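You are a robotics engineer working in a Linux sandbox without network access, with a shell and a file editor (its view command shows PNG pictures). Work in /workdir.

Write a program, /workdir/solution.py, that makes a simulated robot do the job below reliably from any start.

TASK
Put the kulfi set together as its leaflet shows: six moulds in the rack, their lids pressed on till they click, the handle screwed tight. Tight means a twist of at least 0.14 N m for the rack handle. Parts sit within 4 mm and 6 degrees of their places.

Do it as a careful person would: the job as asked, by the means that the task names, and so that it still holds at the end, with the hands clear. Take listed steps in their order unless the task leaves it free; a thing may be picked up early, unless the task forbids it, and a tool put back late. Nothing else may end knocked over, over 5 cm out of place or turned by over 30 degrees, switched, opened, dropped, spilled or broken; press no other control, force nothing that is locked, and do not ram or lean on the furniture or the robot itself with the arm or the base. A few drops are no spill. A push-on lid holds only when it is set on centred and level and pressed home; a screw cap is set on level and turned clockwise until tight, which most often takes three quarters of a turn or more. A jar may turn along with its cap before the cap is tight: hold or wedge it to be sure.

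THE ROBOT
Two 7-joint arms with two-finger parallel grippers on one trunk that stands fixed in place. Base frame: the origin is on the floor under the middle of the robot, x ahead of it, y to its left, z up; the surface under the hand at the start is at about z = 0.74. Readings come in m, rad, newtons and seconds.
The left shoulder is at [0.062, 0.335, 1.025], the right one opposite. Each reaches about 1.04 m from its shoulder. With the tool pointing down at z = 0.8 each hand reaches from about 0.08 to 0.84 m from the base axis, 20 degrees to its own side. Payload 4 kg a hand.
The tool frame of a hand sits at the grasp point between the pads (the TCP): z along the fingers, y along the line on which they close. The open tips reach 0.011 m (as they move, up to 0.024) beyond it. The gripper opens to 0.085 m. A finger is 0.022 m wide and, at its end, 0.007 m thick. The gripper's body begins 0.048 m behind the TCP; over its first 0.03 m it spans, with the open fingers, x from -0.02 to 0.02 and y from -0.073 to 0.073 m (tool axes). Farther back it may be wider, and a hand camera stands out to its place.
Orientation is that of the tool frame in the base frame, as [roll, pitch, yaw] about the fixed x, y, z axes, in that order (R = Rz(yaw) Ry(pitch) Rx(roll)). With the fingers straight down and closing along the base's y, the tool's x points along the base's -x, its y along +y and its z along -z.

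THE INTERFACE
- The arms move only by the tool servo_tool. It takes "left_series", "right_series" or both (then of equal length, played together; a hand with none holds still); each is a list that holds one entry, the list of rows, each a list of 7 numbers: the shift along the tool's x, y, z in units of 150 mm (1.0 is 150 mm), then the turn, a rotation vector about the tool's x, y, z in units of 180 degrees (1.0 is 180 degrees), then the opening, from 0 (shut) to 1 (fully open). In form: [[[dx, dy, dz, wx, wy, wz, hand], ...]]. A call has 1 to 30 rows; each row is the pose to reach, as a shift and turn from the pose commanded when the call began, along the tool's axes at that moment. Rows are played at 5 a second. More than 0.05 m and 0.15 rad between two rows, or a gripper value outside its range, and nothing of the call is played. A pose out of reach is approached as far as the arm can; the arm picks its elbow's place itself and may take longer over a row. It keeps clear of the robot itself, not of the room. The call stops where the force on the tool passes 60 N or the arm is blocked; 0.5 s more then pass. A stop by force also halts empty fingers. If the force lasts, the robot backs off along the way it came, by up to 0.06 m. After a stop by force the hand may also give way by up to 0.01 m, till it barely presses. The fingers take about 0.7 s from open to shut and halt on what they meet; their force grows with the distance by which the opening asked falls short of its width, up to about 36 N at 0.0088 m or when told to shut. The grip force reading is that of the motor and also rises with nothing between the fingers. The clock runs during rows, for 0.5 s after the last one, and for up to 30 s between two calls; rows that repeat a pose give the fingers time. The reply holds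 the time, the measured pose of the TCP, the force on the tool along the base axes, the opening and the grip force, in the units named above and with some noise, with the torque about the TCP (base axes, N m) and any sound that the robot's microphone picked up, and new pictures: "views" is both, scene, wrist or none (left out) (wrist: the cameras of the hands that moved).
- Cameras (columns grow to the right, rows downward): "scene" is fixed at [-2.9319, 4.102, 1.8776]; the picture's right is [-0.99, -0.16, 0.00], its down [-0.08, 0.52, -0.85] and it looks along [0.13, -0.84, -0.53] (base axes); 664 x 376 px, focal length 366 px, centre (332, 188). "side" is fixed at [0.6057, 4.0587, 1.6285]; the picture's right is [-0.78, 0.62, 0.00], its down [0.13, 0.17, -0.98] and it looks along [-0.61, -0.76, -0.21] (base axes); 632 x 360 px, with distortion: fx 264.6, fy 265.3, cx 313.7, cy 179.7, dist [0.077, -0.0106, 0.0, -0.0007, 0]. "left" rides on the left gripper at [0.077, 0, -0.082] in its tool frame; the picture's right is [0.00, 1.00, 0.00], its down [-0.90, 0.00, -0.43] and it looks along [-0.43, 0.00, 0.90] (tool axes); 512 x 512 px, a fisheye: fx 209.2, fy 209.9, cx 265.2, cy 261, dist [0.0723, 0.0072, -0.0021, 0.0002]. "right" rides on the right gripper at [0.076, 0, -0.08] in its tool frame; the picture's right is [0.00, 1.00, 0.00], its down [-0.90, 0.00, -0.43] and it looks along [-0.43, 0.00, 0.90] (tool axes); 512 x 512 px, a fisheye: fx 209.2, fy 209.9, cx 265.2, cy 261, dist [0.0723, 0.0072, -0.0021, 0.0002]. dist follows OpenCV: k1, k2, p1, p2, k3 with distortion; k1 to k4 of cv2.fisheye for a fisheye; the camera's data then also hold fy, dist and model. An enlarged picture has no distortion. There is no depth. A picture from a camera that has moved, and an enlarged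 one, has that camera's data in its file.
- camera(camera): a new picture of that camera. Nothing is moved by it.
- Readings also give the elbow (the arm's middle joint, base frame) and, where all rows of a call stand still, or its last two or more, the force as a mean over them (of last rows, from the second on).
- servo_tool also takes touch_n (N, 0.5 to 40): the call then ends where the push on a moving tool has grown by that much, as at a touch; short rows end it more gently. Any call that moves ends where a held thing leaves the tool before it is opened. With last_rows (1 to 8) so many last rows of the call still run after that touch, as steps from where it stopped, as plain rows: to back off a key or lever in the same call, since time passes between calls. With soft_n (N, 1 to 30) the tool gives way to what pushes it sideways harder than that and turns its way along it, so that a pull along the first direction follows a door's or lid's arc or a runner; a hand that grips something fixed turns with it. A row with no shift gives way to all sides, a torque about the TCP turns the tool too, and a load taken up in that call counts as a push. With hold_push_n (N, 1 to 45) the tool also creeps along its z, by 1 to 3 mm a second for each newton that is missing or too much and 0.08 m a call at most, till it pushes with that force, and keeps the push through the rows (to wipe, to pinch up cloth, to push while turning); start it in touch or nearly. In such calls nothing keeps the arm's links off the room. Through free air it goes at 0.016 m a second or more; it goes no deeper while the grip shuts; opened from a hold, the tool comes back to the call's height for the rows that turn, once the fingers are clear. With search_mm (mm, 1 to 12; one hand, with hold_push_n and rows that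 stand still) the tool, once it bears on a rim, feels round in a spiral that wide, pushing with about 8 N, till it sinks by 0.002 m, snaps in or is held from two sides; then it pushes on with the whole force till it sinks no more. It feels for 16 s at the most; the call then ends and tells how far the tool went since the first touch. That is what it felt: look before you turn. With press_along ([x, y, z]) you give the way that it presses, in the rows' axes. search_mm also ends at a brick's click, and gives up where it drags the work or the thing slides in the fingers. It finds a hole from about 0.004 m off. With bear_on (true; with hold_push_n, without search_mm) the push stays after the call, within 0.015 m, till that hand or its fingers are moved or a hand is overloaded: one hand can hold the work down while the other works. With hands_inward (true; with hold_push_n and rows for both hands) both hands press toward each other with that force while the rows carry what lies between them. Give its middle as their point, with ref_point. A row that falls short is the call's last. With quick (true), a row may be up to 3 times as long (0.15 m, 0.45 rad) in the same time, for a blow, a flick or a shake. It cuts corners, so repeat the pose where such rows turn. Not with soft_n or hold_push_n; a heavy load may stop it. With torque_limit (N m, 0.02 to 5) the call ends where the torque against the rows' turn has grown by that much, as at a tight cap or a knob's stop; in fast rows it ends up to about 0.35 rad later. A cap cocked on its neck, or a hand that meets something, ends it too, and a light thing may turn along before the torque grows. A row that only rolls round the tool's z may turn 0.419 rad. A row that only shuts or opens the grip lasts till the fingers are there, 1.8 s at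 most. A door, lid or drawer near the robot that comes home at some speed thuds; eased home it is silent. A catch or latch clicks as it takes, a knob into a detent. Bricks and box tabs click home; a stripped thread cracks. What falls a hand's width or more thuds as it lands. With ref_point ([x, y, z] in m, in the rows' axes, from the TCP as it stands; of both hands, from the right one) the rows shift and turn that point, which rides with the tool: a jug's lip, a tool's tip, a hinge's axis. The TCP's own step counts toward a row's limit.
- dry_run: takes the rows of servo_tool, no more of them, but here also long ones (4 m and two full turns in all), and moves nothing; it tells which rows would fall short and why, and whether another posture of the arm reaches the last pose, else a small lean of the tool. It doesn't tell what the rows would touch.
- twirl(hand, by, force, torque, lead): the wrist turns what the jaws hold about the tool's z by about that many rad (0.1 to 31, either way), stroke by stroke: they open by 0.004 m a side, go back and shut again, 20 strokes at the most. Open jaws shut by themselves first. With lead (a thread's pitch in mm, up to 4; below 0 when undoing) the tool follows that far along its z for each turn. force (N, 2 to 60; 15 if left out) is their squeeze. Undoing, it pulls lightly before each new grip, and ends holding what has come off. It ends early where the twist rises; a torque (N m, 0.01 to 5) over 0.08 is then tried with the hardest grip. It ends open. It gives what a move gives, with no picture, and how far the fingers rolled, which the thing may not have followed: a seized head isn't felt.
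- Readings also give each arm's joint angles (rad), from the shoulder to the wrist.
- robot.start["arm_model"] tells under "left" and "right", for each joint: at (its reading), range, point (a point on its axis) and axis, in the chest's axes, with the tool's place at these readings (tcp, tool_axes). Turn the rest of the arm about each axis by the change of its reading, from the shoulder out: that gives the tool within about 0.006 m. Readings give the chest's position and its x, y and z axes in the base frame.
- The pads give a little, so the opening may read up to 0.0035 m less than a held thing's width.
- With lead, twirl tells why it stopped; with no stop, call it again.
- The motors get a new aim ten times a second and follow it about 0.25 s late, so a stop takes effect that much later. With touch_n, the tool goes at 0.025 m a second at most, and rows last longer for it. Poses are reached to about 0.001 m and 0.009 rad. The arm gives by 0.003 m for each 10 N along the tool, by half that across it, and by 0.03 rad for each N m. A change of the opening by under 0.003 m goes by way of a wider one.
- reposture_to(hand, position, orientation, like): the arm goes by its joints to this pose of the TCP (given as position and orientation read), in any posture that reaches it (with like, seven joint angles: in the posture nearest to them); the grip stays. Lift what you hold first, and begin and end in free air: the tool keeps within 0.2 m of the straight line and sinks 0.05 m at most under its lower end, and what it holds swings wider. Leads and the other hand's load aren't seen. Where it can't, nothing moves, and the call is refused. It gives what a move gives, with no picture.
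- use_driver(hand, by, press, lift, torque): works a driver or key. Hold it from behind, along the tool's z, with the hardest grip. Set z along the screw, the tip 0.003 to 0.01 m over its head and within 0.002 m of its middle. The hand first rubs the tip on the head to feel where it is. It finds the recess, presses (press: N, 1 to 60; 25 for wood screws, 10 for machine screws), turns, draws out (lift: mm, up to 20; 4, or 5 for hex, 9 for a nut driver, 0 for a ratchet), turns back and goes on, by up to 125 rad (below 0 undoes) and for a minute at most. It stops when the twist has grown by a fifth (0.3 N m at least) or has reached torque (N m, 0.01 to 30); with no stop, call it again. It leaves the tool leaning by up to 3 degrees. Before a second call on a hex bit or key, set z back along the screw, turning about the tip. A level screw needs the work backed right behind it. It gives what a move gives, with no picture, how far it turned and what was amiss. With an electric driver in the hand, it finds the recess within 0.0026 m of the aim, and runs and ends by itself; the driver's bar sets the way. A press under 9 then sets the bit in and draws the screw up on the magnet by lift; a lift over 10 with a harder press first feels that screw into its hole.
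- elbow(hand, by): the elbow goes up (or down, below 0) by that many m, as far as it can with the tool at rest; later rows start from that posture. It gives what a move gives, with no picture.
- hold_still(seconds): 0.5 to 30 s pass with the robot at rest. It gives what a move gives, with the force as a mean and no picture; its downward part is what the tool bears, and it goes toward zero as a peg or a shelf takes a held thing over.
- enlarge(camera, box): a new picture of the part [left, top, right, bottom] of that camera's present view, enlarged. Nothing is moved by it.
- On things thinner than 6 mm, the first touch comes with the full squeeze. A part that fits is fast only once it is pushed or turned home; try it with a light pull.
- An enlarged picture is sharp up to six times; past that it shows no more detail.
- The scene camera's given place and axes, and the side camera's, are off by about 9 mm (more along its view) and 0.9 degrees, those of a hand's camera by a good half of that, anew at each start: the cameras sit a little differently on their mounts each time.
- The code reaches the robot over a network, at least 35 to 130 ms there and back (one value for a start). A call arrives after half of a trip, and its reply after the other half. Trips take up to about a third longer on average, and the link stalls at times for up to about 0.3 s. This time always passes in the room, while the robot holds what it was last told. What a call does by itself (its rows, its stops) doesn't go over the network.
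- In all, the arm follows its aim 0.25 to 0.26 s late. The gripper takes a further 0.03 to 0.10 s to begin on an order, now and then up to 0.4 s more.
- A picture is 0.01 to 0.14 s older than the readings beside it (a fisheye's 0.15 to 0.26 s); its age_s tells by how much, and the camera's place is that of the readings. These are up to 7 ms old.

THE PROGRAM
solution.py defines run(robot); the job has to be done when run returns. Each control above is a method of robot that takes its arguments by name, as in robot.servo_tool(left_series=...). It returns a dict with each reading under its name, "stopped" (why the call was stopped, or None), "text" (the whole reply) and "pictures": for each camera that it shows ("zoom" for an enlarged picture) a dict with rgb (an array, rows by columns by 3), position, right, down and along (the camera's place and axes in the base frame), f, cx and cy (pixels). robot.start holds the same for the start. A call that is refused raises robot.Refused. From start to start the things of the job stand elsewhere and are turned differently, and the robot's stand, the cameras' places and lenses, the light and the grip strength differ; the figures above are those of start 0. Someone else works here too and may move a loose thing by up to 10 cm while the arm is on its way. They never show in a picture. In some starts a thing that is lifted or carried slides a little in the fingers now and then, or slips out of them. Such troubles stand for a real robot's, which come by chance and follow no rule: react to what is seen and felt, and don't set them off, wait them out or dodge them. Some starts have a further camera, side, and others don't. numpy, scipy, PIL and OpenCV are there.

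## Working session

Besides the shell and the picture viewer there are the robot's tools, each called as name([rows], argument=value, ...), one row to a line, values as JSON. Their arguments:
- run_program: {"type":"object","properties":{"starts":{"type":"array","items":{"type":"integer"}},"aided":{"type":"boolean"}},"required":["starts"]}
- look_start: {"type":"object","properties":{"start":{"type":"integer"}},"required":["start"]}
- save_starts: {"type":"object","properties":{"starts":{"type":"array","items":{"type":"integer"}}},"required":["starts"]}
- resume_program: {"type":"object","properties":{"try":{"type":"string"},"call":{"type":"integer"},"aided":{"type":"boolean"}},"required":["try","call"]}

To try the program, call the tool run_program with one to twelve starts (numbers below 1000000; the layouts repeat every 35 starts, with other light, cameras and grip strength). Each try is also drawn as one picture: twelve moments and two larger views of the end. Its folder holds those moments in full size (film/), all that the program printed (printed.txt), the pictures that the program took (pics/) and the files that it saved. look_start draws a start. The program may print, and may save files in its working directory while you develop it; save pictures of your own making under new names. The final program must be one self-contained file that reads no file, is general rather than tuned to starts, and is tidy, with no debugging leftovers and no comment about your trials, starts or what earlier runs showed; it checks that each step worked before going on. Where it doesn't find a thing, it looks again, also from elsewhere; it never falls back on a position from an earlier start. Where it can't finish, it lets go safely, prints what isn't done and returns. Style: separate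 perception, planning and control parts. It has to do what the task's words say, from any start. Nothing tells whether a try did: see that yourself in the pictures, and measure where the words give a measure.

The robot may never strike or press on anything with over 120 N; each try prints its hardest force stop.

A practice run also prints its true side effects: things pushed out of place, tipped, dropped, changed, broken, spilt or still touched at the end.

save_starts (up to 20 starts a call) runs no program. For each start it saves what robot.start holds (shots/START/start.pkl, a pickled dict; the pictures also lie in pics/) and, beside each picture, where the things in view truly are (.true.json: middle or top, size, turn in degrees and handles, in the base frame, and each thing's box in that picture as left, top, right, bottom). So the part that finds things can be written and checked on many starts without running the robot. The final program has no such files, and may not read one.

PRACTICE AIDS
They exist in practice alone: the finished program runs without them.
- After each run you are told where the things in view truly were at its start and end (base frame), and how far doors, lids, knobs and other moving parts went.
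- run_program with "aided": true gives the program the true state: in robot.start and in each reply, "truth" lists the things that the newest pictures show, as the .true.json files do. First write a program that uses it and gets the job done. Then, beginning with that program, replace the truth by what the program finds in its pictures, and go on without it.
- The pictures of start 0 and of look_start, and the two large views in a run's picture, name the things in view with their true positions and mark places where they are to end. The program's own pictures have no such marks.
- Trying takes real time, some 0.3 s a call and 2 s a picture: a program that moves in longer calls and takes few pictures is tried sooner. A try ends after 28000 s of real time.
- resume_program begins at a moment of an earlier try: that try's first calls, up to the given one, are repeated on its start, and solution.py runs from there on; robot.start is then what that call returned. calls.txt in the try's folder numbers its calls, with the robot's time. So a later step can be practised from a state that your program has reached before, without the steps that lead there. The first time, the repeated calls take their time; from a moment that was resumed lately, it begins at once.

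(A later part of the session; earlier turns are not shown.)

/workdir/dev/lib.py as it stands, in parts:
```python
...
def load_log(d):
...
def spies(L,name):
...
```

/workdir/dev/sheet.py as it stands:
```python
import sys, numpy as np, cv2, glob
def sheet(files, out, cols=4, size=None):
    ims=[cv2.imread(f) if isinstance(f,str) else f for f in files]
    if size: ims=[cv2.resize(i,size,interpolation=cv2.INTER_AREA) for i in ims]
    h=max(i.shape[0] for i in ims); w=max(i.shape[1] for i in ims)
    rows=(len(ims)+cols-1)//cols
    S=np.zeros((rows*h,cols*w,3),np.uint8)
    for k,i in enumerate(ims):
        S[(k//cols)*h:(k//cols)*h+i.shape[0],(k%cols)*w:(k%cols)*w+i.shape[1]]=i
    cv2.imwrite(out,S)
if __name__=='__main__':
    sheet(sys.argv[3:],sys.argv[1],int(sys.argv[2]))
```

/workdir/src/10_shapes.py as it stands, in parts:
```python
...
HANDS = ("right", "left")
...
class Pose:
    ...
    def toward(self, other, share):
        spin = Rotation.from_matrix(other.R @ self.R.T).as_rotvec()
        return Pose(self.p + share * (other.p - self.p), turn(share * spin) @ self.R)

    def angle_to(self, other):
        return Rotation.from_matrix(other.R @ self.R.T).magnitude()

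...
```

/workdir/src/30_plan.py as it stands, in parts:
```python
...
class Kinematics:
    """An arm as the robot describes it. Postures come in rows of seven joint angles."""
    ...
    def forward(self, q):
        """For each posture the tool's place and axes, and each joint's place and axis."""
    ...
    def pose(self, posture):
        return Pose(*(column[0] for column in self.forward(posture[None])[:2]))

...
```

View /workdir/dev/a.png

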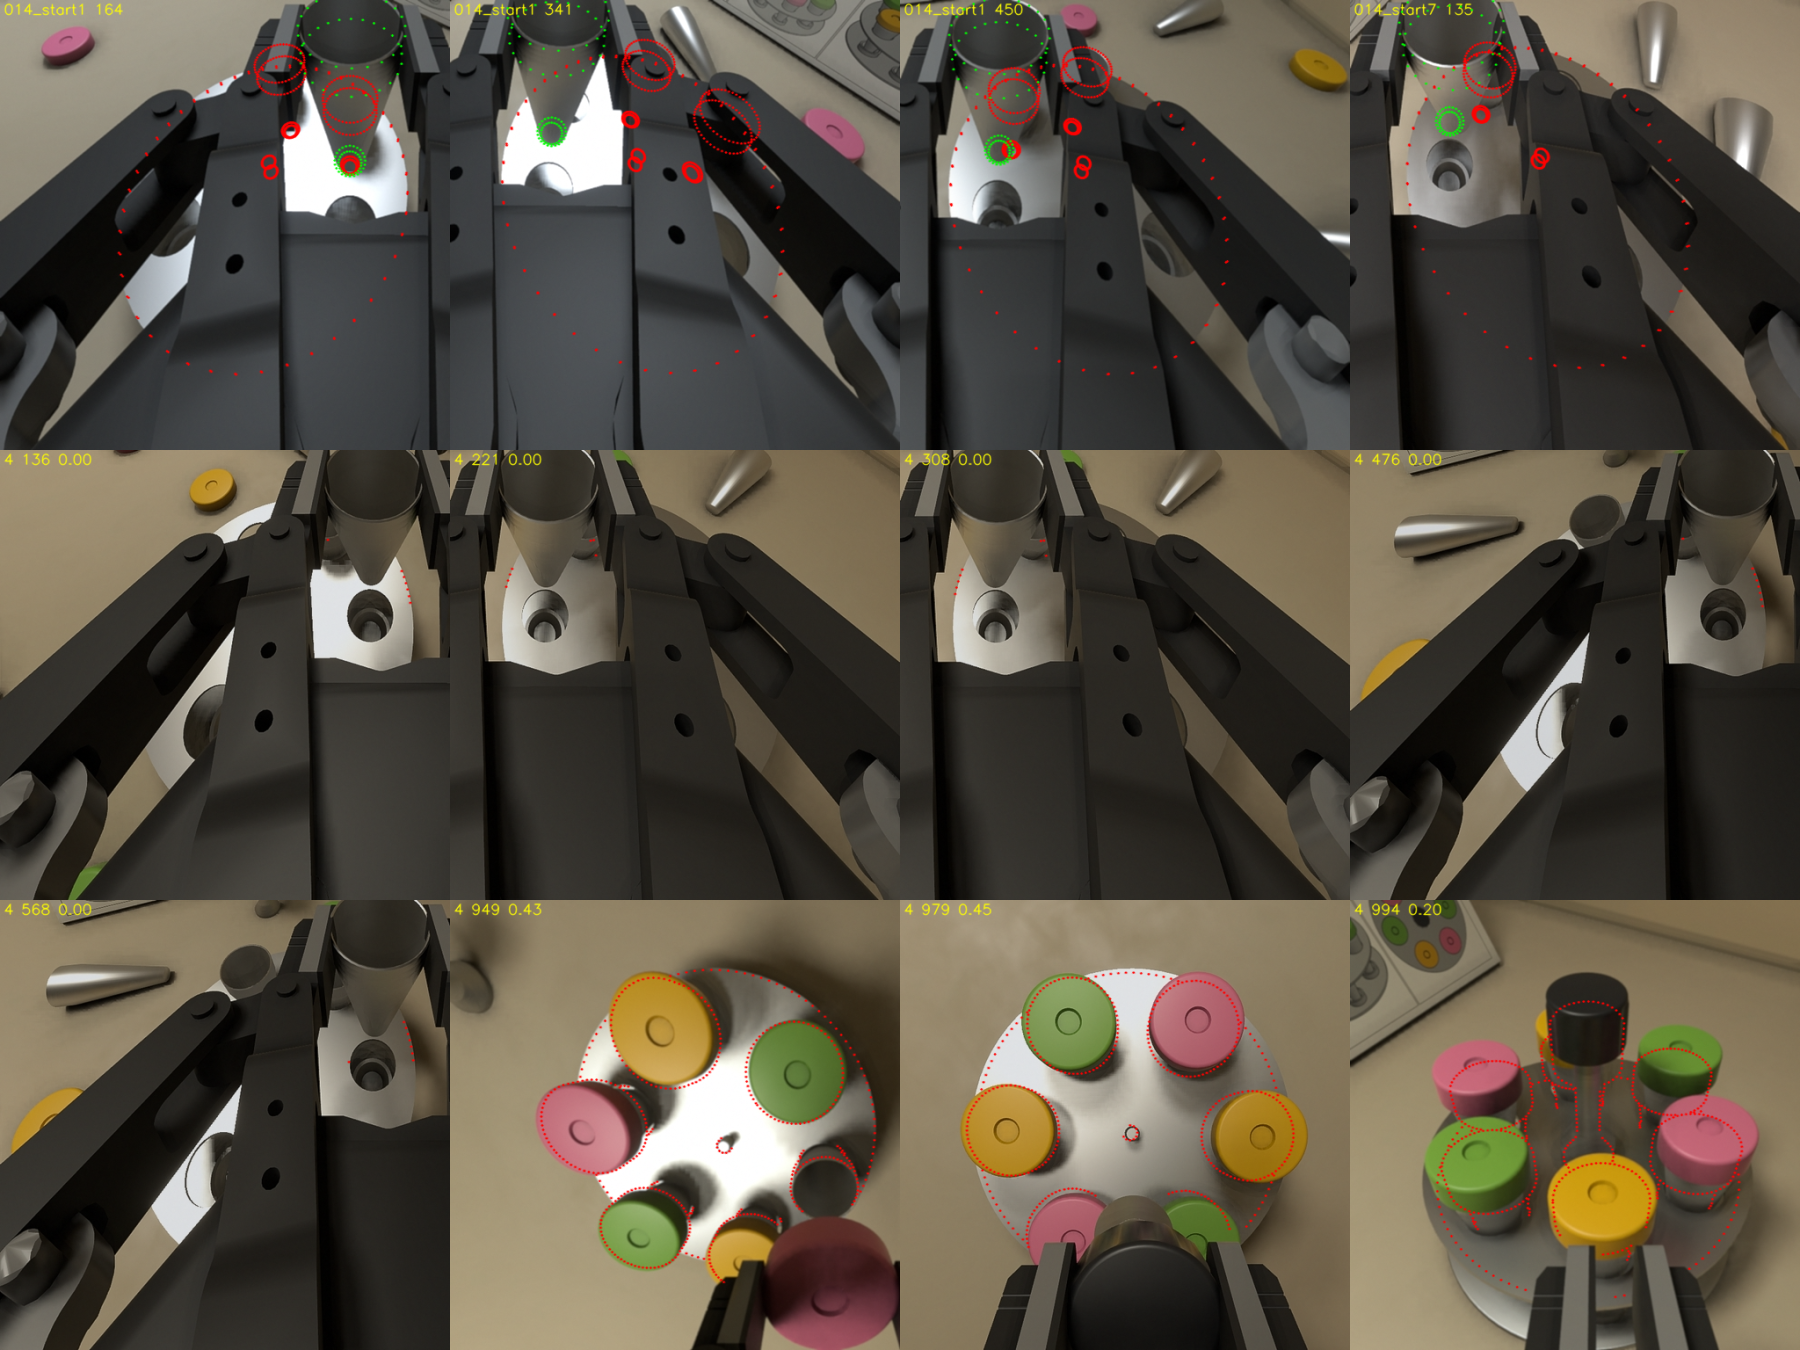

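```bash
cd /workdir && cat > /tmp/q.py <<'E'
import sys; sys.path.insert(0,'/workdir/dev')
from lib import *
L=load_log('014_start4'); S=spies(L,'refit_rack'); print([round(np.linalg.det(s[1][0].plate.pose.R),4) for s in S][::4])
L=load_log('014_start1'); K=Kinematics(L[0][2]['arm_model']['right'],np.array(L[0][2]['chest position']))
print(K.limits.T)
for i in range(158,176):
    n,a,r=L[i]
    if isinstance(r,dict) and 't' in r: print(i,n,r['t'],np.round(a.get('like',[]),2),r['right_joint angles'],r['right_position'],r['right_wrist_force'],r['stopped'])
q0=np.array(L[163][2]['right_joint angles']); q1=np.array(L[167][1]['like'])
p,R,pts,_=K.forward(np.linspace(q0,q1,9)); print(np.hstack([p,pts[:,3],pts[:,5]]))
# how the durations of the other swings relate to the joint distance
for d in ('014_start1','014_start4','014_start7','014_start10'):
    L=load_log(d); last=None; out=[]
    for i,(n,a,r) in enumerate(L):
        if isinstance(r,dict) and 't' in r:
            if n=='reposture_to':
                h=a['hand']; dq=np.abs(np.array(a['like'])-last[h+'_joint angles']).max(); out.append((i,dq,r['t']-last['t'],np.abs(np.array(a['like'])-r[h+'_joint angles']).max()))
            last=r
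    out=np.array(out); print(d,len(out),'end miss',np.percentile(out[:,3],[50,95,100]))
print(L and [ (i,round(a,2),round(b,1)) for i,a,b,c in out[:40]])
E
python /tmp/q.py; grep -n "Looking\|picks\|mount" runs/014_start10/printed.txt | cut -c1-120
```

```text
[np.float64(1.0), np.float64(1.0), np.float64(1.0), np.float64(1.0), np.float64(1.0), np.float64(1.0), np.float64(1.0), np.float64(0.9999), np.float64(0.9965), np.float64(0.7542), np.float64(0.5688), np.float64(0.184)]
[[-3.0543 -2.1991 -3.0543  0.0349 -3.0543 -2.042  -3.0543]
 [ 3.0543  2.1991  3.0543  2.5307  3.0543  2.042   3.0543]]
158 servo_tool 240.7 [] [0.164, 0.75, 0.609, 1.363, -0.485, 1.183, -1.086] [0.6037, -0.4046, 0.8932] [0.8, 1.0, -0.2] None
161 reposture_to 248.4 [ 0.44  0.13  0.01  2.08  0.14 -0.38 -1.17] [0.435, 0.129, 0.01, 2.084, 0.15, -0.382, -1.18] [0.603, -0.0638, 1.1731] [-0.2, 0.4, 0.2] None
162 reposture_to 253.0 [-0.26  0.84  0.17  2.35  1.08 -1.53 -0.02] [-0.246, 0.843, 0.202, 2.34, 1.082, -1.555, -0.042] [0.574, -0.2503, 0.9414] [0.4, -0.2, -0.2] None
163 hold_still 254.0 [] [-0.244, 0.843, 0.202, 2.34, 1.082, -1.555, -0.042] [0.5742, -0.2502, 0.9419] [-0.1, -0.3, 0.3] None
166 reposture_to 258.5 [-0.51  0.49 -0.32  2.11  0.28 -0.57  0.7 ] [-0.49, 0.485, -0.286, 2.105, 0.298, -0.567, 0.674] [0.6857, -0.4254, 1.0098] [-0.4, -0.8, 0.5] None
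167 reposture_to 260.8 [-0.88  0.21 -0.64  2.05 -0.17  0.86  1.41] [-0.855, 0.483, -0.637, 2.101, 0.272, -0.204, 0.794] [0.6234, -0.4498, 0.9646] [-1.5, -1.9, -1.1] stopped (right hand): the arm was blocked (upper arm on something outside); the commanded pose is now the measured one
168 reposture_to 263.2 [-0.27  0.38 -0.1   1.99  0.07  0.41  0.4 ] [-0.899, 0.463, -0.658, 2.112, 0.337, -0.223, 0.796] [0.6205, -0.4564, 0.9791] [4.2, 6.5, -3.3] stopped (right hand): the arm was blocked (upper arm on something outside); the commanded pose is now the measured one
169 reposture_to 265.0 [-0.53  0.2  -0.68  2.07  0.42  0.75 -0.24] [-0.96, 0.454, -0.668, 2.126, 0.394, -0.236, 0.791] [0.6112, -0.478, 0.9822] [3.3, 5.1, 0.0] stopped (right hand): the arm was blocked (upper arm on something outside); the commanded pose is now the measured one
170 reposture_to 266.8 [0.37 0.35 0.57 2.19 0.1  0.24 0.24] [-0.972, 0.45, -0.651, 2.133, 0.394, -0.237, 0.791] [0.6041, -0.4933, 0.9782] [-1.8, -2.1, -0.9] stopped (right hand): the arm was blocked (upper arm on something outside); the commanded pose is now the measured one
171 reposture_to 272.4 [-0.49  0.25 -0.5   1.92  0.14  1.01  0.97] [-0.52, 0.26, -0.545, 1.913, 0.155, 1.012, 0.953] [0.4125, -0.3557, 0.9565] [-0.4, 0.2, -0.5] None
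172 hold_still 273.5 [] [-0.522, 0.26, -0.545, 1.913, 0.155, 1.012, 0.953] [0.4126, -0.3559, 0.9564] [0.5, -0.4, -1.4] None
174 reposture_to 278.6 [ 0.39  0.77  0.56  1.12 -0.28  1.1  -0.43] [0.393, 0.777, 0.572, 1.126, -0.286, 1.103, -0.429] [0.7107, -0.2974, 0.9508] [-0.4, 0.6, 0.6] None
175 hold_still 279.6 [] [0.393, 0.777, 0.572, 1.126, -0.286, 1.103, -0.429] [0.7106, -0.2977, 0.951] [0.5, -0.5, 0.0] None
[[ 0.5745 -0.2496  0.9419  0.3645 -0.4115  1.3036  0.3404 -0.4457  0.9921]
 [ 0.6088 -0.3092  0.9165  0.335  -0.4278  1.328   0.3516 -0.4505  1.0149]
 [ 0.624  -0.3737  0.9003  0.3032 -0.4392  1.3504  0.361  -0.4548  1.0418]
 [ 0.6173 -0.4306  0.8911  0.2699 -0.4456  1.3708  0.3679 -0.458   1.0723]
 [ 0.5909 -0.4687  0.8873  0.2358 -0.4467  1.3889  0.3719 -0.4595  1.1058]
 [ 0.5506 -0.4807  0.8888  0.202  -0.4426  1.4046  0.3729 -0.4585  1.1412]
 [ 0.5029 -0.4645  0.898   0.1691 -0.4332  1.4179  0.371  -0.4541  1.1778]
 [ 0.4522 -0.423   0.9178  0.1381 -0.4188  1.4286  0.3666 -0.4457  1.2143]
 [ 0.4003 -0.363   0.9508  0.1097 -0.3998  1.4367  0.3602 -0.4326  1.2497]]
014_start1 77 end miss [0.0213 0.2097 1.3403]
014_start4 192 end miss [0.0177 0.059  0.0994]
014_start7 157 end miss [0.017  0.0639 0.2431]
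014_start10 104 end miss [0.0208 0.0517 0.1202]
[(np.float64(3.0), np.float64(2.48), np.float64(9.9)), (np.float64(4.0), np.float64(1.41), np.float64(4.9)), (np.float64(7.0), np.float64(1.25), np.float64(4.6)), (np.float64(10.0), np.float64(0.28), np.float64(2.5)), (np.float64(13.0), np.float64(0.94), np.float64(4.2)), (np.float64(14.0), np.float64(0.63), np.float64(2.3)), (np.float64(17.0), np.float64(0.86), np.float64(3.3)), (np.float64(20.0), np.float64(0.96), np.float64(3.5)), (np.float64(25.0), np.float64(0.9), np.float64(8.5)), (np.float64(26.0), np.float64(0.83), np.float64(2.9)), (np.float64(29.0), np.float64(1.62), np.float64(5.5)), (np.float64(32.0), np.float64(1.2), np.float64(4.3)), (np.float64(35.0), np.float64(1.51), np.float64(5.2)), (np.float64(36.0), np.float64(1.52), np.float64(5.0)), (np.float64(40.0), np.float64(1.7), np.float64(8.3)), (np.float64(41.0), np.float64(0.83), np.float64(2.9)), (np.float64(44.0), np.float64(1.38), np.float64(4.8)), (np.float64(47.0), np.float64(0.47), np.float64(2.2)), (np.float64(48.0), np.float64(0.47), np.float64(2.1)), (np.float64(51.0), np.float64(1.24), np.float64(4.4)), (np.float64(52.0), np.float64(1.25), np.float64(4.3)), (np.float64(56.0), np.float64(0.9), np.float64(5.3)), (np.float64(59.0), np.float64(0.5), np.float64(2.4)), (np.float64(62.0), np.float64(0.9), np.float64(3.3)), (np.float64(65.0), np.float64(0.89), np.float64(3.3)), (np.float64(66.0), np.float64(0.71), np.float64(2.7)), (np.float64(69.0), np.float64(1.21), np.float64(4.0)), (np.float64(72.0), np.float64(0.69), np.float64(2.8)), (np.float64(77.0), np.float64(0.99), np.float64(9.6)), (np.float64(78.0), np.float64(0.98), np.float64(3.2)), (np.float64(81.0), np.float64(0.61), np.float64(2.6)), (np.float64(82.0), np.float64(0.61), np.float64(2.6)), (np.float64(85.0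), np.float64(0.78), np.float64(3.1)), (np.float64(86.0), np.float64(0.8), np.float64(3.1)), (np.float64(89.0), np.float64(0.77), np.float64(3.1)), (np.float64(90.0), np.float64(0.78), np.float64(3.0)), (np.float64(94.0), np.float64(0.89), np.float64(4.9)), (np.float64(97.0), np.float64(0.55), np.float64(2.4)), (np.float64(100.0), np.float64(0.83), np.float64(3.2)), (np.float64(103.0), np.float64(0.82), np.float64(3.0))]
3:   mount right [ -0.5087  -0.487   -0.257   -6.5324 -11.0034   0.6376] [ 0.7189 -0.1223  0.74  ] 0.852702977439707
4:   mount left [-1.2863 -0.3734  3.9424 -4.7643  4.3579  3.2583] [ 0.719  -0.1224  0.74  ] 0.03745249643337337
5:Looking again, since the left camera's views of the rack don't agree.
7:   mount left [-1.5192 -0.7186  3.8249 -6.1989  5.4271  3.5978] [ 0.6484 -0.0841  0.74  ] 0.8627199681743386
18:left picks mould at [0.638 0.072 0.752] slant 64 tilt -0.0 cost 1.18
25:right picks mould at [ 0.512 -0.254  0.752] slant 64 tilt -0.0 cost 0.84
33:right picks mould at [ 0.649 -0.296  0.752] slant 72 tilt -0.0 cost 1.11
36:Looking again, since reposture_to was refused: it found no way there; nothing moved.
52:left picks mould at [0.702 0.042 0.752] slant 64 tilt 0.0 cost 1.38
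59:right picks mould at [ 0.742 -0.296  0.752] slant 72 tilt 10.0 cost 2.44
66:left picks mould at [0.799 0.078 0.752] slant 72 tilt -17.0 cost 3.13
73:right picks green lid at [0.541 0.041 0.747] slant 0 tilt 0.0 cost 1.11
81:right picks green lid at [ 0.507 -0.048  0.747] slant 0 tilt 0.0 cost 1.2
89:right picks yellow lid at [0.534 0.145 0.747] slant 0 tilt 0.0 cost 0.58
97:right picks yellow lid at [ 0.892 -0.411  0.747] slant 20 tilt 0.0 cost 2.38
105:left picks pink lid at [0.64  0.185 0.747] slant 10 tilt 0.0 cost 0.97
113:right picks pink lid at [ 0.563 -0.427  0.747] slant 0 tilt 0.0 cost 2.1
121:right picks handle at [ 0.858 -0.165  0.783] slant 20 tilt 0.0 cost 0.87
```

```bash
cd /workdir && cat > /tmp/q.py <<'E'
import sys; sys.path.insert(0,'/workdir/dev')
from lib import *
rows=[]
for d in sorted(glob.glob('/workdir/runs/01[234]_*')):
    try: L=load_log(d)
    except Exception as e: continue
    last=None; Ks={h:Kinematics(L[0][2]['arm_model'][h],np.array(L[0][2]['chest position'])) for h in HANDS}
    for i,(n,a,r) in enumerate(L):
        if n=='reposture_to':
            h=a['hand']; q0=np.array(last[h+'_joint angles']); q1=np.array(a['like']); dq=np.abs(q1-q0).max()
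            fresh=L[i-1][0]=='reposture_to' and L[i-1][1]['hand']==h
            dt=r['t']-last['t'] if isinstance(r,dict) else -1
            miss=np.abs(q1-r[h+'_joint angles']).max() if isinstance(r,dict) else -1
            rows.append((d[-13:],i,h,q0,q1,dq,dt,miss,fresh,isinstance(r,dict) and bool(r['stopped']),Ks[h]))
        if isinstance(r,dict) and 't' in r: last=r
print(len(rows))
cross=[r for r in rows if r[3][5]*r[4][5]<0]
print('q6 crossings',len(cross))
for r in rows:
    odd=r[8] and r[6]>1.3+2.9*r[5]
    if r[3][5]*r[4][5]<0 or r[6]<0 or r[9] or odd or r[7]>0.13: print(r[0],r[1],r[2][0],r[3].round(2),r[4].round(2),'dq %.2f dt %.1f miss %.2f'%r[5:8],'F' if r[8] else '', 'STOP' if r[9] else '', 'ODD' if odd else '')
E
python /tmp/q.py | cut -c1-190
```

```text
896
q6 crossings 102
ns/012_start0 15 r [-0.33  0.52 -0.73  1.25 -0.09  1.53 -1.61] [-1.5   0.59 -2.29  1.83  0.58  1.58 -0.81] dq 1.56 dt 1.9 miss 1.33 F STOP 
s/012_start10 6 r [ 0.23  0.65 -0.25  1.53 -0.72  0.29  0.92] [ 0.39  0.47 -0.29  2.05 -1.45 -0.55  0.33] dq 0.84 dt 3.1 miss 0.03 F  
s/012_start10 9 r [ 0.42  0.46 -0.26  2.05 -1.46 -0.54  0.33] [ 0.01  0.71  0.22  1.68 -1.26  0.91  1.4 ] dq 1.45 dt 5.1 miss 0.00   
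s/012_start10 23 l [ 0.11  1.04 -0.83  1.21 -0.5   0.32  1.31] [ 0.31  0.78 -0.58  1.71 -1.33 -0.45  0.75] dq 0.83 dt 3.1 miss 0.02 F  
s/012_start10 26 l [ 0.31  0.77 -0.56  1.71 -1.32 -0.43  0.74] [ 0.49  0.8  -0.56  1.56  0.04  0.31 -0.2 ] dq 1.36 dt 4.8 miss 0.05   
s/012_start19 44 l [ 0.15  1.08 -0.76  1.03 -0.64  0.44  1.47] [ 0.28  0.81 -0.57  1.63 -1.42 -0.4   0.88] dq 0.84 dt 3.3 miss 0.01 F  
s/012_start19 47 l [ 0.28  0.81 -0.57  1.63 -1.41 -0.4   0.87] [ 0.46  0.83 -0.56  1.5  -0.01  0.3  -0.09] dq 1.40 dt 5.1 miss 0.03   
ns/012_start3 23 l [ 0.02  0.98 -1.01  1.63 -0.14  0.14  0.9 ] [ 0.36  0.67 -0.66  1.99 -1.14 -0.6   0.39] dq 1.00 dt 3.4 miss 0.05 F  
ns/012_start3 26 l [ 0.39  0.66 -0.61  1.99 -1.12 -0.57  0.36] [ 0.59  0.83 -0.39  1.32 -0.36  0.44 -0.19] dq 1.01 dt 3.8 miss 0.01   
ns/012_start7 8 r [ 0.19  0.52 -0.31  1.8  -0.68  0.17  1.19] [ 0.4   0.37 -0.36  2.25 -1.38 -0.61  0.85] dq 0.78 dt 3.1 miss 0.04 F  
ns/012_start7 11 r [ 0.43  0.36 -0.33  2.25 -1.37 -0.6   0.84] [ 0.4   0.59 -0.08  1.52 -0.75  0.47  0.38] dq 1.07 dt 4.1 miss 0.02   
ns/012_start7 18 r [-0.03  0.77  0.15  1.1  -0.63  1.4   1.16] [-0.63  0.52 -0.95  1.36 -0.2   1.47  0.15] dq 1.10 dt 9.7 miss 0.32  STOP 
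ns/013_start1 23 l [ 0.31  0.95 -0.8   1.64 -0.22  0.15  0.8 ] [ 0.86  0.62 -0.21  1.9  -1.33 -0.46  0.31] dq 1.10 dt 3.8 miss 0.01 F  
ns/013_start1 26 l [ 0.86  0.62 -0.2   1.9  -1.32 -0.45  0.31] [ 1.    0.78  0.3   1.36 -0.57  0.6  -0.36] dq 1.05 dt 5.5 miss 0.02   
ns/013_start1 61 l [ 0.55  0.81  0.1   0.89 -0.04  0.68 -0.61] [ 0.55  0.76 -0.24  1.56  0.2  -0.13  0.02] dq 0.81 dt 3.3 miss 0.05 F  
ns/013_start1 72 l [ 0.54  0.77 -0.26  1.56  0.2  -0.13  0.04] [ 0.39  0.59 -0.1   1.59 -0.4   0.25 -0.67] dq 0.71 dt 2.9 miss 0.05   
ns/013_start4 60 l [ 0.61  0.5   0.43  1.52 -0.17  0.3  -0.91] [ 0.6   0.7  -0.01  1.59  0.49 -0.1  -0.46] dq 0.66 dt 2.8 miss 0.11 F  
ns/013_start7 6 r [ 0.31  0.51 -0.1   1.8  -0.85  0.2   1.31] [ 0.4   0.37 -0.36  2.25 -1.38 -0.61  0.85] dq 0.81 dt 3.1 miss 0.05 F  
ns/013_start7 9 r [ 0.44  0.36 -0.32  2.25 -1.38 -0.6   0.84] [ 0.41  0.59 -0.07  1.52 -0.75  0.47  0.56] dq 1.07 dt 4.4 miss 0.01   
ns/013_start7 61 l [ 0.42  0.65  0.25  1.26 -0.14  0.5  -0.6 ] [ 0.34  0.77 -0.31  1.55  0.39 -0.1  -0.1 ] dq 0.60 dt 2.6 miss 0.04 F  
ns/013_start7 72 l [ 0.35  0.77 -0.3   1.56  0.33 -0.11 -0.04] [ 0.3  -0.15  0.    1.9   0.    1.3   0.  ] dq 1.41 dt 4.9 miss 0.00   
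ns/013_start7 84 r [ 0.12  0.83 -0.21  1.18 -0.22  0.5  -0.68] [ 0.07  0.57 -0.2   2.   -0.08 -0.4   0.19] dq 0.90 dt 3.8 miss 0.01 F  
ns/013_start7 95 r [ 0.09  0.56 -0.18  2.01 -0.08 -0.4   0.17] [ 0.   -0.15  0.    1.9   0.    1.3   0.  ] dq 1.71 dt 5.8 miss 0.02   
ns/013_start7 106 l [ 0.69  0.46  0.47  1.93 -0.73  0.67 -1.82] [ 0.61  0.49  0.23  1.87 -0.09 -0.08 -1.02] dq 0.81 dt 4.9 miss 0.05   
ns/013_start7 118 l [ 0.6   0.7   0.14  1.88  0.51 -0.63 -0.38] [ 0.25  0.73  0.06  1.38  0.15  0.2  -0.98] dq 0.83 dt 3.4 miss 0.04   
ns/013_start7 130 l [ 0.53  1.   -0.16  1.09 -0.52  0.14 -0.35] [ 0.9   0.93 -0.16  1.54 -1.01 -0.91  0.67] dq 1.05 dt 5.5 miss 0.01 F  ODD
ns/013_start7 141 l [ 0.9   0.93 -0.16  1.54 -1.02 -0.9   0.67] [ 0.6   0.39 -0.08  1.72 -0.51  0.2   0.34] dq 1.10 dt 4.7 miss 0.03   
ns/013_start7 177 r [ 0.06  0.54  0.32  1.76 -0.59  1.01 -1.05] [ 0.21  0.47  0.23  1.91 -0.84 -0.15 -0.07] dq 1.17 dt 5.3 miss 0.05   
ns/013_start7 178 r [ 0.22  0.48  0.24  1.91 -0.89 -0.14 -0.02] [ 0.69  0.64 -0.19  2.07 -1.3  -1.06  0.51] dq 0.92 dt 4.0 miss 0.03 F  ODD
ns/013_start7 189 r [ 0.73  0.64 -0.14  2.06 -1.3  -1.03  0.5 ] [ 0.34  0.67  0.05  1.74 -0.84  0.05 -0.29] dq 1.08 dt 4.1 miss 0.09   
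ns/013_start7 201 r [ 0.39  0.33  0.07  1.52  0.03  0.03 -0.91] [-0.06  0.7   0.18  2.25  1.06 -1.26 -0.22] dq 1.29 dt 5.6 miss 0.05 F  ODD
ns/013_start7 212 r [-0.1   0.7   0.12  2.25  1.05 -1.22 -0.19] [-0.05  0.28  0.06  2.08  0.52  0.04 -0.1 ] dq 1.26 dt 4.6 miss 0.06   
ns/014_start1 26 l [ 0.32  0.95 -0.8   1.64 -0.23  0.14  0.8 ] [ 0.86  0.62 -0.21  1.89 -1.33 -0.46  0.32] dq 1.10 dt 3.9 miss 0.01 F  
ns/014_start1 29 l [ 0.86  0.62 -0.2   1.89 -1.33 -0.45  0.31] [ 0.87  0.81  0.01  1.18 -0.72  0.35 -0.21] dq 0.80 dt 4.0 miss 0.02   
ns/014_start1 105 l [ 0.26  0.81 -0.2   1.08  0.1   0.54 -0.55] [ 0.55  0.79 -0.21  1.66  0.23 -0.4   0.  ] dq 0.94 dt 3.4 miss 0.01 F  
ns/014_start1 119 l [ 0.55  0.8  -0.22  1.67  0.22 -0.41  0.01] [ 0.62  0.48  0.    1.62  0.01  0.21 -0.75] dq 0.76 dt 3.0 miss 0.02   
ns/014_start1 134 l [ 0.49  0.25 -0.19  1.62 -0.1   0.33 -0.82] [ 0.45  0.73 -0.23  1.82  0.32 -0.5  -0.03] dq 0.82 dt 3.4 miss 0.01 F  
ns/014_start1 148 l [ 0.43  0.74 -0.25  1.82  0.32 -0.48 -0.02] [ 0.3  -0.15  0.    1.9   0.    1.3   0.  ] dq 1.79 dt 5.9 miss 0.05   
ns/014_start1 161 r [ 0.16  0.75  0.61  1.36 -0.48  1.18 -1.09] [ 0.44  0.13  0.01  2.08  0.14 -0.38 -1.17] dq 1.56 dt 7.7 miss 0.01   
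ns/014_start1 167 r [-0.49  0.48 -0.29  2.1   0.3  -0.57  0.67] [-0.88  0.21 -0.64  2.05 -0.17  0.86  1.41] dq 1.43 dt 2.3 miss 1.06 F STOP 
ns/014_start1 168 r [-0.86  0.48 -0.64  2.1   0.27 -0.2   0.79] [-0.27  0.38 -0.1   1.99  0.07  0.41  0.4 ] dq 0.62 dt 2.4 miss 0.63 F STOP 
ns/014_start1 169 r [-0.9   0.46 -0.66  2.11  0.34 -0.22  0.8 ] [-0.53  0.2  -0.68  2.07  0.42  0.75 -0.24] dq 1.04 dt 1.8 miss 1.03 F STOP 
ns/014_start1 170 r [-0.96  0.45 -0.67  2.13  0.39 -0.24  0.79] [0.37 0.35 0.57 2.19 0.1  0.24 0.24] dq 1.33 dt 1.8 miss 1.34 F STOP 
ns/014_start1 171 r [-0.97  0.45 -0.65  2.13  0.39 -0.24  0.79] [-0.49  0.25 -0.5   1.92  0.14  1.01  0.97] dq 1.24 dt 5.6 miss 0.04 F  ODD
ns/014_start1 253 r [ 0.01 -0.15  0.01  1.9   0.    1.3  -0.  ] [-0.08  0.14  0.12  2.48  0.77 -0.4  -0.44] dq 1.70 dt -1.0 miss -1.00   
ns/014_start1 338 r [-0.   -0.15 -0.    1.9   0.    1.3  -0.  ] [-0.26  0.17 -0.17  2.24  0.36 -0.09  0.05] dq 1.40 dt 5.2 miss 0.05   
ns/014_start1 344 r [-0.6   0.42 -0.53  2.17  0.87 -0.38 -0.58] [-1.1   0.18 -1.27  2.18  0.5   0.76 -1.01] dq 1.13 dt 4.1 miss 0.06 F  
ns/014_start1 447 l [ 0.39  0.66 -0.58  1.42  0.39  0.54  1.99] [ 0.45  0.31  0.07  1.43 -0.12 -0.11  1.77] dq 0.65 dt 3.1 miss 0.10 F  
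ns/014_start1 448 l [ 0.47  0.31  0.1   1.43 -0.03 -0.11  1.66] [ 1.01  0.91 -0.17  1.86 -1.01 -1.27  0.39] dq 1.27 dt 5.7 miss 0.02 F  ODD
ns/014_start1 452 l [ 1.02  0.91 -0.14  1.86 -1.01 -1.26  0.38] [ 0.65  0.26 -0.34  1.89 -0.23  0.32  0.97] dq 1.59 dt 8.8 miss 0.03   
ns/014_start1 453 l [ 0.64  0.26 -0.35  1.89 -0.21  0.32  0.94] [ 0.7   0.77 -0.61  1.37  0.55  1.21  1.75] dq 0.89 dt 4.1 miss 0.01 F  ODD
s/014_start10 86 l [ 0.03  0.86 -0.84  1.62 -0.23  0.36  0.98] [ 0.45  0.47 -0.31  2.05 -1.03 -0.29  0.26] dq 0.80 dt 3.1 miss 0.02 F  
s/014_start10 89 l [ 0.44  0.47 -0.33  2.05 -1.03 -0.3   0.26] [ 0.72  0.72 -0.08  1.47 -0.31  0.47 -0.29] dq 0.77 dt 3.1 miss 0.01   
s/014_start10 177 l [ 0.15  0.6   0.27  1.35 -0.29  0.05 -0.55] [ 0.37  0.72 -0.19  1.85  0.04 -0.54  0.1 ] dq 0.65 dt 2.5 miss 0.01 F  
s/014_start10 191 l [ 0.36  0.72 -0.19  1.86  0.05 -0.55  0.09] [ 0.3  -0.15  0.    1.9   0.    1.3   0.  ] dq 1.85 dt 6.1 miss 0.03   
s/014_start10 206 r [ 0.42  0.06 -0.25  1.82 -0.03  0.16 -0.81] [ 0.2   0.42 -0.09  1.77  0.7  -0.42 -0.82] dq 0.73 dt 3.1 miss 0.03 F  
s/014_start10 221 r [ 0.07  0.77  0.15  1.71  1.39 -0.96 -0.78] [ 0.2   0.68  0.07  1.61  0.48  0.1  -0.81] dq 1.07 dt 4.0 miss 0.03   
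s/014_start10 235 r [ 0.02  0.68 -0.02  1.07  0.34  0.39 -0.8 ] [-0.03  0.79  0.18  1.9   1.28 -1.21 -0.52] dq 1.60 dt -1.0 miss -1.00 F  
s/014_start10 315 r [-0.02 -0.15 -0.02  1.9  -0.    1.3   0.01] [ 0.76  0.72  0.2   2.16 -0.72 -0.96  0.06] dq 2.25 dt 8.2 miss 0.02   
s/014_start10 329 r [ 0.77  0.72  0.22  2.17 -0.7  -0.95  0.04] [ 0.   -0.15  0.    1.9   0.    1.3   0.  ] dq 2.25 dt 7.2 miss 0.03   
s/014_start10 344 l [-0.01  0.36 -0.02  1.52 -0.1   0.62 -0.98] [-0.19  0.84 -0.64  1.8   1.34 -0.43 -0.44] dq 1.44 dt 5.2 miss 0.02 F  
s/014_start10 358 l [-0.2   0.84 -0.65  1.8   1.34 -0.42 -0.43] [ 0.05  0.35 -0.33  1.85  0.67  0.44 -0.22] dq 0.86 dt 3.2 miss 0.02   
s/014_start10 373 r [ 0.24  0.77  0.06  1.07 -0.84  0.19  0.05] [ 0.77  0.78 -0.19  1.95 -1.41 -1.29  0.45] dq 1.48 dt 5.3 miss 0.03 F  
s/014_start10 387 r [ 0.8   0.78 -0.15  1.95 -1.43 -1.26  0.44] [ 0.4   0.31 -0.07  1.92 -0.72  0.02  0.22] dq 1.28 dt 4.5 miss 0.07   
s/014_start10 402 l [ 0.57  0.75  0.03  1.18 -0.47  0.03 -0.4 ] [ 0.74  0.73 -0.17  2.11 -0.6  -1.05  0.29] dq 1.07 dt 3.8 miss 0.02 F  
s/014_start10 416 l [ 0.74  0.73 -0.16  2.11 -0.6  -1.04  0.29] [ 0.3  -0.15  0.    1.9   0.    1.3   0.  ] dq 2.34 dt 7.5 miss 0.04   
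ns/014_start4 106 l [ 0.41  0.57  0.48  1.79 -0.58  0.08 -0.48] [ 0.92  0.78  0.25  1.7  -0.56 -0.45  0.22] dq 0.70 dt 2.6 miss 0.02 F  
ns/014_start4 120 l [ 0.93  0.78  0.26  1.7  -0.55 -0.44  0.2 ] [ 0.3  -0.15  0.    1.9   0.    1.3   0.  ] dq 1.74 dt 5.8 miss 0.03   
ns/014_start4 133 r [ 0.26  0.64  0.66  1.63 -0.64  1.1  -1.17] [ 0.31  0.59  0.32  1.63 -0.11 -0.13 -0.65] dq 1.23 dt 5.5 miss 0.02   
ns/014_start4 139 r [ 0.31  0.42  0.31  2.03  0.56 -0.28 -0.52] [ 0.67  0.18  0.62  2.07  0.18  0.82 -1.23] dq 1.10 dt 4.0 miss 0.06 F  
ns/014_start4 219 r [ 0.48  0.35  0.07  1.82 -0.76  0.12  0.27] [ 0.98  0.84  0.15  1.73 -1.56 -1.06  0.6 ] dq 1.18 dt 4.8 miss 0.01 F  ODD
ns/014_start4 224 r [ 1.2   0.53  0.91  1.98 -0.86 -0.18 -0.17] [ 1.42  0.22  1.66  2.23 -0.23  0.69 -0.86] dq 0.87 dt 3.6 miss 0.01 F  
ns/014_start4 306 r [ 0.5   0.35  0.08  1.82 -0.76  0.12  0.27] [ 0.98  0.84  0.15  1.73 -1.57 -1.06  0.6 ] dq 1.18 dt 4.9 miss 0.01 F  ODD
ns/014_start4 311 r [ 0.99  0.47  0.62  1.96 -0.9  -0.2   0.08] [ 0.99  0.09  1.1   2.19 -0.17  0.65 -0.49] dq 0.85 dt 3.2 miss 0.05 F  
ns/014_start4 446 r [ 0.09  0.33  0.06  1.36  0.2   0.31 -0.62] [ 0.03  0.71  0.18  2.17  0.85 -1.15 -0.32] dq 1.46 dt 4.9 miss 0.05 F  
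ns/014_start4 461 r [ 0.25  0.48  0.28  2.08  0.1  -0.31 -1.03] [ 0.49  0.3   0.66  2.2  -0.57  0.66 -1.74] dq 0.97 dt 3.5 miss 0.00 F  
ns/014_start4 473 r [ 0.5   0.28  0.67  2.19 -0.55  0.68 -1.76] [ 0.38  0.53  0.38  1.97 -0.81 -0.27 -0.68] dq 1.08 dt 5.4 miss 0.03   
ns/014_start4 474 r [ 0.4   0.53  0.41  1.96 -0.8  -0.26 -0.7 ] [ 0.66  0.75 -0.18  2.1  -1.29 -1.28  0.36] dq 1.05 dt 4.8 miss 0.03 F  ODD
ns/014_start4 479 r [ 0.65  0.51  0.12  2.01 -0.66 -0.12 -0.66] [ 0.64  0.28  0.43  1.92  0.16  1.03 -1.89] dq 1.22 dt 5.2 miss 0.02 F  ODD
ns/014_start4 566 r [ 0.32  0.3  -0.1   2.   -0.57  0.02  0.1 ] [ 0.67  0.74 -0.18  2.1  -1.29 -1.27  0.36] dq 1.30 dt 4.7 miss 0.03 F  
ns/014_start4 571 r [ 0.93  0.41  0.5   2.16 -0.63 -0.29 -0.1 ] [ 1.19  0.08  1.18  2.21  0.1   0.68 -0.61] dq 0.97 dt 3.7 miss 0.01 F  
ns/014_start4 651 r [ 0.04  0.26  0.12  2.13  0.39  0.01 -0.06] [ 0.01  0.68  0.19  2.36  0.81 -1.27 -0.14] dq 1.28 dt 4.4 miss 0.04 F  
ns/014_start4 665 r [-0.02  0.68  0.14  2.36  0.81 -1.23 -0.13] [-0.01  0.26  0.07  2.13  0.41  0.03 -0.06] dq 1.27 dt 4.4 miss 0.07   
ns/014_start4 668 l [ 0.09  0.19 -0.46  2.02 -1.14  0.4  -0.27] [-0.22  0.54 -1.04  2.14 -2.25 -0.52 -0.58] dq 1.11 dt 4.0 miss 0.02 F  
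ns/014_start4 696 l [ 0.64  0.79 -0.55  1.83 -1.16 -1.14  0.79] [ 0.41  0.97 -0.35  1.17 -0.68  0.09 -0.37] dq 1.23 dt 4.5 miss 0.04   
ns/014_start4 710 l [ 0.37  0.91 -0.19  1.15 -0.66  0.3  -0.52] [ 0.91  0.71 -0.16  1.89 -1.01 -0.82  0.58] dq 1.12 dt -1.0 miss -1.00 F  
ns/014_start4 772 l [ 0.58  0.28 -0.11  1.88 -0.49  0.24  0.26] [ 0.91  0.71 -0.16  1.87 -1.05 -0.82  0.6 ] dq 1.05 dt 4.4 miss 0.03 F  ODD
ns/014_start4 786 l [ 0.95  0.71 -0.11  1.87 -1.07 -0.8   0.59] [ 0.63  0.28 -0.06  1.88 -0.53  0.25  0.3 ] dq 1.05 dt 4.0 miss 0.02   
ns/014_start4 992 l [-0.02  0.4  -0.74  1.91  0.33  0.15  0.28] [-0.3   1.03 -0.86  2.12  0.45 -0.55  0.6 ] dq 0.70 dt 2.8 miss 0.03 F  
ns/014_start4 996 l [-0.29  1.01 -0.84  2.12  0.47 -0.55  0.58] [ 0.31  0.57 -0.58  1.76  0.54  0.09 -0.07] dq 0.65 dt 4.8 miss 0.07   
ns/014_start7 8 r [ 0.34  0.51 -0.07  1.81 -0.9   0.21  1.36] [ 0.42  0.36 -0.34  2.25 -1.37 -0.6   0.85] dq 0.81 dt 3.2 miss 0.02 F  
ns/014_start7 11 r [ 0.44  0.36 -0.32  2.25 -1.38 -0.6   0.85] [ 0.41  0.59 -0.07  1.52 -0.75  0.47  0.56] dq 1.07 dt 4.3 miss 0.01   
ns/014_start7 104 l [ 0.42  0.73  0.05  0.95 -0.03  0.79 -1.03] [ 0.59  0.63 -0.15  0.74  0.49  0.32 -0.85] dq 0.52 dt 3.2 miss 0.06 F  ODD
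ns/014_start7 105 l [ 0.6   0.63 -0.11  0.74  0.43  0.32 -0.82] [ 0.32  0.9  -0.29  1.43  1.24 -0.37 -0.76] dq 0.81 dt 5.2 miss 0.04 F  ODD
ns/014_start7 119 l [ 0.3   0.9  -0.32  1.43  1.23 -0.36 -0.73] [ 0.56  0.62  0.13  1.67  0.34  0.19 -1.48] dq 0.88 dt 3.6 miss 0.01   
ns/014_start7 132 l [ 0.68  0.52  0.36  1.76 -0.43  0.78 -2.17] [ 0.67  0.6   0.46  1.66  0.17 -0.06 -1.37] dq 0.85 dt 4.9 miss 0.09   
ns/014_start7 133 l [ 0.68  0.6   0.47  1.66  0.25 -0.06 -1.46] [ 0.45  0.89  0.15  1.61  0.95 -0.88 -0.62] dq 0.84 dt 4.0 miss 0.05 F  ODD
ns/014_start7 137 l [ 0.42  0.89  0.1   1.61  0.96 -0.85 -0.59] [ 0.59  0.39 -0.33  1.76  0.12  0.75  0.09] dq 1.61 dt 6.5 miss 0.01   
ns/014_start7 336 r [ 0.53  0.87  0.14  0.43 -0.01  0.95 -1.8 ] [ 1.01  1.2   0.73  0.85  0.45  1.36 -1.78] dq 0.58 dt 3.7 miss 0.01 F  ODD
ns/014_start7 421 r [ 0.03 -0.15  0.02  1.9   0.01  1.3  -0.01] [ 0.87  0.6   0.3   2.06 -0.84 -0.56  0.29] dq 1.86 dt 7.5 miss 0.02   
ns/014_start7 435 r [ 0.89  0.59  0.33  2.07 -0.81 -0.54  0.26] [ 0.42  0.54  0.38  1.94 -0.74  0.18 -0.43] dq 0.72 dt 2.9 miss 0.00   
ns/014_start7 450 r [ 0.13  0.26  0.15  1.89  0.26  0.04 -0.62] [ 0.06  0.6   0.17  2.2   0.8  -0.92 -0.35] dq 0.96 dt 3.8 miss 0.02 F  
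ns/014_start7 464 r [ 0.03  0.6   0.14  2.2   0.82 -0.91 -0.34] [ 0.13  0.45  0.07  1.73  0.28  0.32 -0.75] dq 1.23 dt 4.5 miss 0.05   
ns/014_start7 477 r [-0.04  0.68  0.25  1.42 -0.37  1.15 -1.08] [ 0.48  0.46 -0.12  1.85 -1.   -0.02 -0.42] dq 1.17 dt 5.0 miss 0.24   
ns/014_start7 478 r [ 0.49  0.46 -0.1   1.85 -0.76 -0.   -0.66] [ 0.72  0.76 -0.19  2.02 -1.42 -1.31  0.36] dq 1.31 dt -1.0 miss -1.00 F  
ns/014_start7 479 r [ 0.49  0.46 -0.1   1.85 -0.76 -0.   -0.66] [ 1.03  0.13  0.77  2.13  0.21  0.86 -1.45] dq 0.98 dt 4.5 miss 0.08 F  ODD
ns/014_start7 563 r [-0.   -0.15  0.    1.9  -0.    1.3   0.  ] [ 0.34  0.3  -0.1   1.82 -0.89  0.    0.33] dq 1.30 dt 4.8 miss 0.14   
ns/014_start7 564 r [ 0.35  0.3  -0.09  1.82 -0.75  0.01  0.18] [ 0.69  0.76 -0.2   1.74 -1.78 -1.29  0.65] dq 1.30 dt -1.0 miss -1.00 F  
ns/014_start7 667 r [ 0.59  0.62 -0.75  1.74  0.74  0.99  1.48] [ 0.47 -0.33 -0.44  2.47 -0.37 -0.29  0.78] dq 1.28 dt -1.0 miss -1.00   
ns/014_start7 668 r [ 0.59  0.62 -0.75  1.74  0.74  0.99  1.48] [ 0.2   0.26  0.45  1.89 -0.13  1.02  1.36] dq 1.21 dt 8.8 miss 0.06 F  ODD
ns/014_start7 753 r [ 0.44  0.35  0.03  1.82 -0.82  0.02  0.22] [ 0.96  0.85  0.15  1.74 -1.84 -1.23  0.61] dq 1.26 dt 5.2 miss 0.00 F  ODD
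ns/014_start7 767 r [ 0.95  0.84  0.14  1.74 -1.84 -1.24  0.6 ] [ 0.48  0.34  0.07  1.82 -0.92  0.03  0.3 ] dq 1.27 dt 4.5 miss 0.07   
ns/014_start7 782 l [ 0.44  0.72 -0.05  1.2  -0.58  0.3  -0.32] [ 0.72  0.71 -0.16  2.01 -0.48 -0.85  0.34] dq 1.15 dt 4.2 miss 0.01 F  
ns/014_start7 795 l [ 0.71  0.71 -0.16  2.02 -0.47 -0.85  0.33] [ 0.78  0.63 -0.2   1.75 -0.03  0.09 -0.46] dq 0.94 dt 4.2 miss 0.04   
```

```bash
cd /workdir && cat > /tmp/q.py <<'E'
import sys; sys.path.insert(0,'/workdir/dev')
from lib import *
L=load_log('014_start1'); K=Kinematics(L[0][2]['arm_model']['right'],np.array(L[0][2]['chest position']))
for i in (167,168,169,170):
    q0=np.array(L[i-1][2]['right_joint angles']); q1=np.array(L[i][1]['like']); qs=np.array(L[i][2]['right_joint angles']); S=K.pose(qs); A,B=K.pose(q0),K.pose(q1)
    ss=np.linspace(0,1,101)
    d=[(np.linalg.norm(K.pose(q0+s*(q1-q0)).p-S.p),K.pose(q0+s*(q1-q0)).angle_to(S),s) for s in ss]
    c=[(np.linalg.norm(A.toward(B,s).p-S.p),A.toward(B,s).angle_to(S),s) for s in ss]
    print(i,'joint line',np.round(min(d,key=lambda t:t[0]+.2*t[1]),3),'cartesian line',np.round(min(c,key=lambda t:t[0]+.2*t[1]),3),'moved',np.linalg.norm(A.p-S.p).round(3),round(A.angle_to(S),2), 'whole',np.linalg.norm(A.p-B.p).round(3),round(A.angle_to(B),2))
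def stats(d,i):
    L=load_log(d); a=L[i][1]; h=a['hand']; K=Kinematics(L[0][2]['arm_model'][h],np.array(L[0][2]['chest position']))
    last=[x for x in L[:i] if isinstance(x[2],dict)][-1][2]; q0=np.array(last[h+'_joint angles']); q1=np.array(a['like'])
    p=K.forward(np.linspace(q0,q1,30))[0]; print(d,i,'stray',np.linalg.norm(p-np.linspace(p[0],p[-1],30),axis=1).max().round(3),'sink',(min(p[0,2],p[-1,2])-p[:,2].min()).round(3),p[0],p[-1])
for d,i in (('014_start10',235),('014_start4',710),('014_start4',772),('014_start7',478),('014_start7',564),('014_start7',753),('014_start4',474)): stats(d,i)
print(L[0][2]['text'][-600:])
E
python /tmp/q.py | cut -c1-220
```

```text
167 joint line [0.002 0.137 0.28 ] cartesian line [0.049 0.108 0.22 ] moved 0.08 0.26 whole 0.298 1.05
168 joint line [0.016 0.065 0.   ] cartesian line [0.016 0.065 0.   ] moved 0.016 0.07 whole 0.109 0.65
169 joint line [0.024 0.036 0.   ] cartesian line [0.024 0.036 0.   ] moved 0.024 0.04 whole 0.215 0.86
170 joint line [0.016 0.024 0.01 ] cartesian line [0.015 0.013 0.03 ] moved 0.016 0.03 whole 0.152 0.72
014_start10 235 stray 0.11 sink 0.0 [ 0.8979 -0.3392  1.1377] [ 0.6527 -0.1501  0.941 ]
014_start4 710 stray 0.053 sink 0.014 [ 0.7636 -0.1251  0.9474] [ 0.5519 -0.1304  0.9443]
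014_start4 772 stray 0.045 sink 0.0 [ 0.4922 -0.0714  1.0353] [ 0.5521 -0.1315  0.9449]
014_start7 478 stray 0.057 sink 0.009 [0.6031 0.0248 0.9858] [ 0.5858 -0.1646  0.9456]
014_start7 564 stray 0.087 sink 0.0 [ 0.6544 -0.0518  1.1005] [ 0.5892 -0.1642  0.9422]
014_start7 753 stray 0.079 sink 0.0 [ 0.6589 -0.0632  1.0643] [ 0.5895 -0.1638  0.9422]
014_start4 474 stray 0.041 sink 0.001 [ 0.696  -0.3681  0.9639] [ 0.5919 -0.1774  0.9415]
p_width: 0.0856
left_grip_force: 0.0
left_joint angles: [0.443, 0.389, -0.461, 1.567, 0.18, 1.227, 2.206]
left_elbow: [0.2066, 0.2681, 1.4149]
right_position: [0.5644, -0.4031, 1.0007]
right_orientation: [3.141, 0.0, -3.141]
right_wrist_force: [0.7, 0.2, 0.1]
right_wrist_torque: [-0.01, -0.01, 0.0]
right_grip_width: 0.0851
right_grip_force: 0.1
right_joint angles: [0.459, 0.71, 1.168, 1.349, -0.646, 1.487, -2.48]
right_elbow: [0.3121, -0.2145, 1.3388]
chest position: [0.0002, -0.0001, 1.0247]
chest axes: [[1.0, -0.0002, 0.0], [0.0002, 1.0, 0.0], [0.0, 0.0, 1.0]]
head pan, tilt: [-0.281, 0.941]
```

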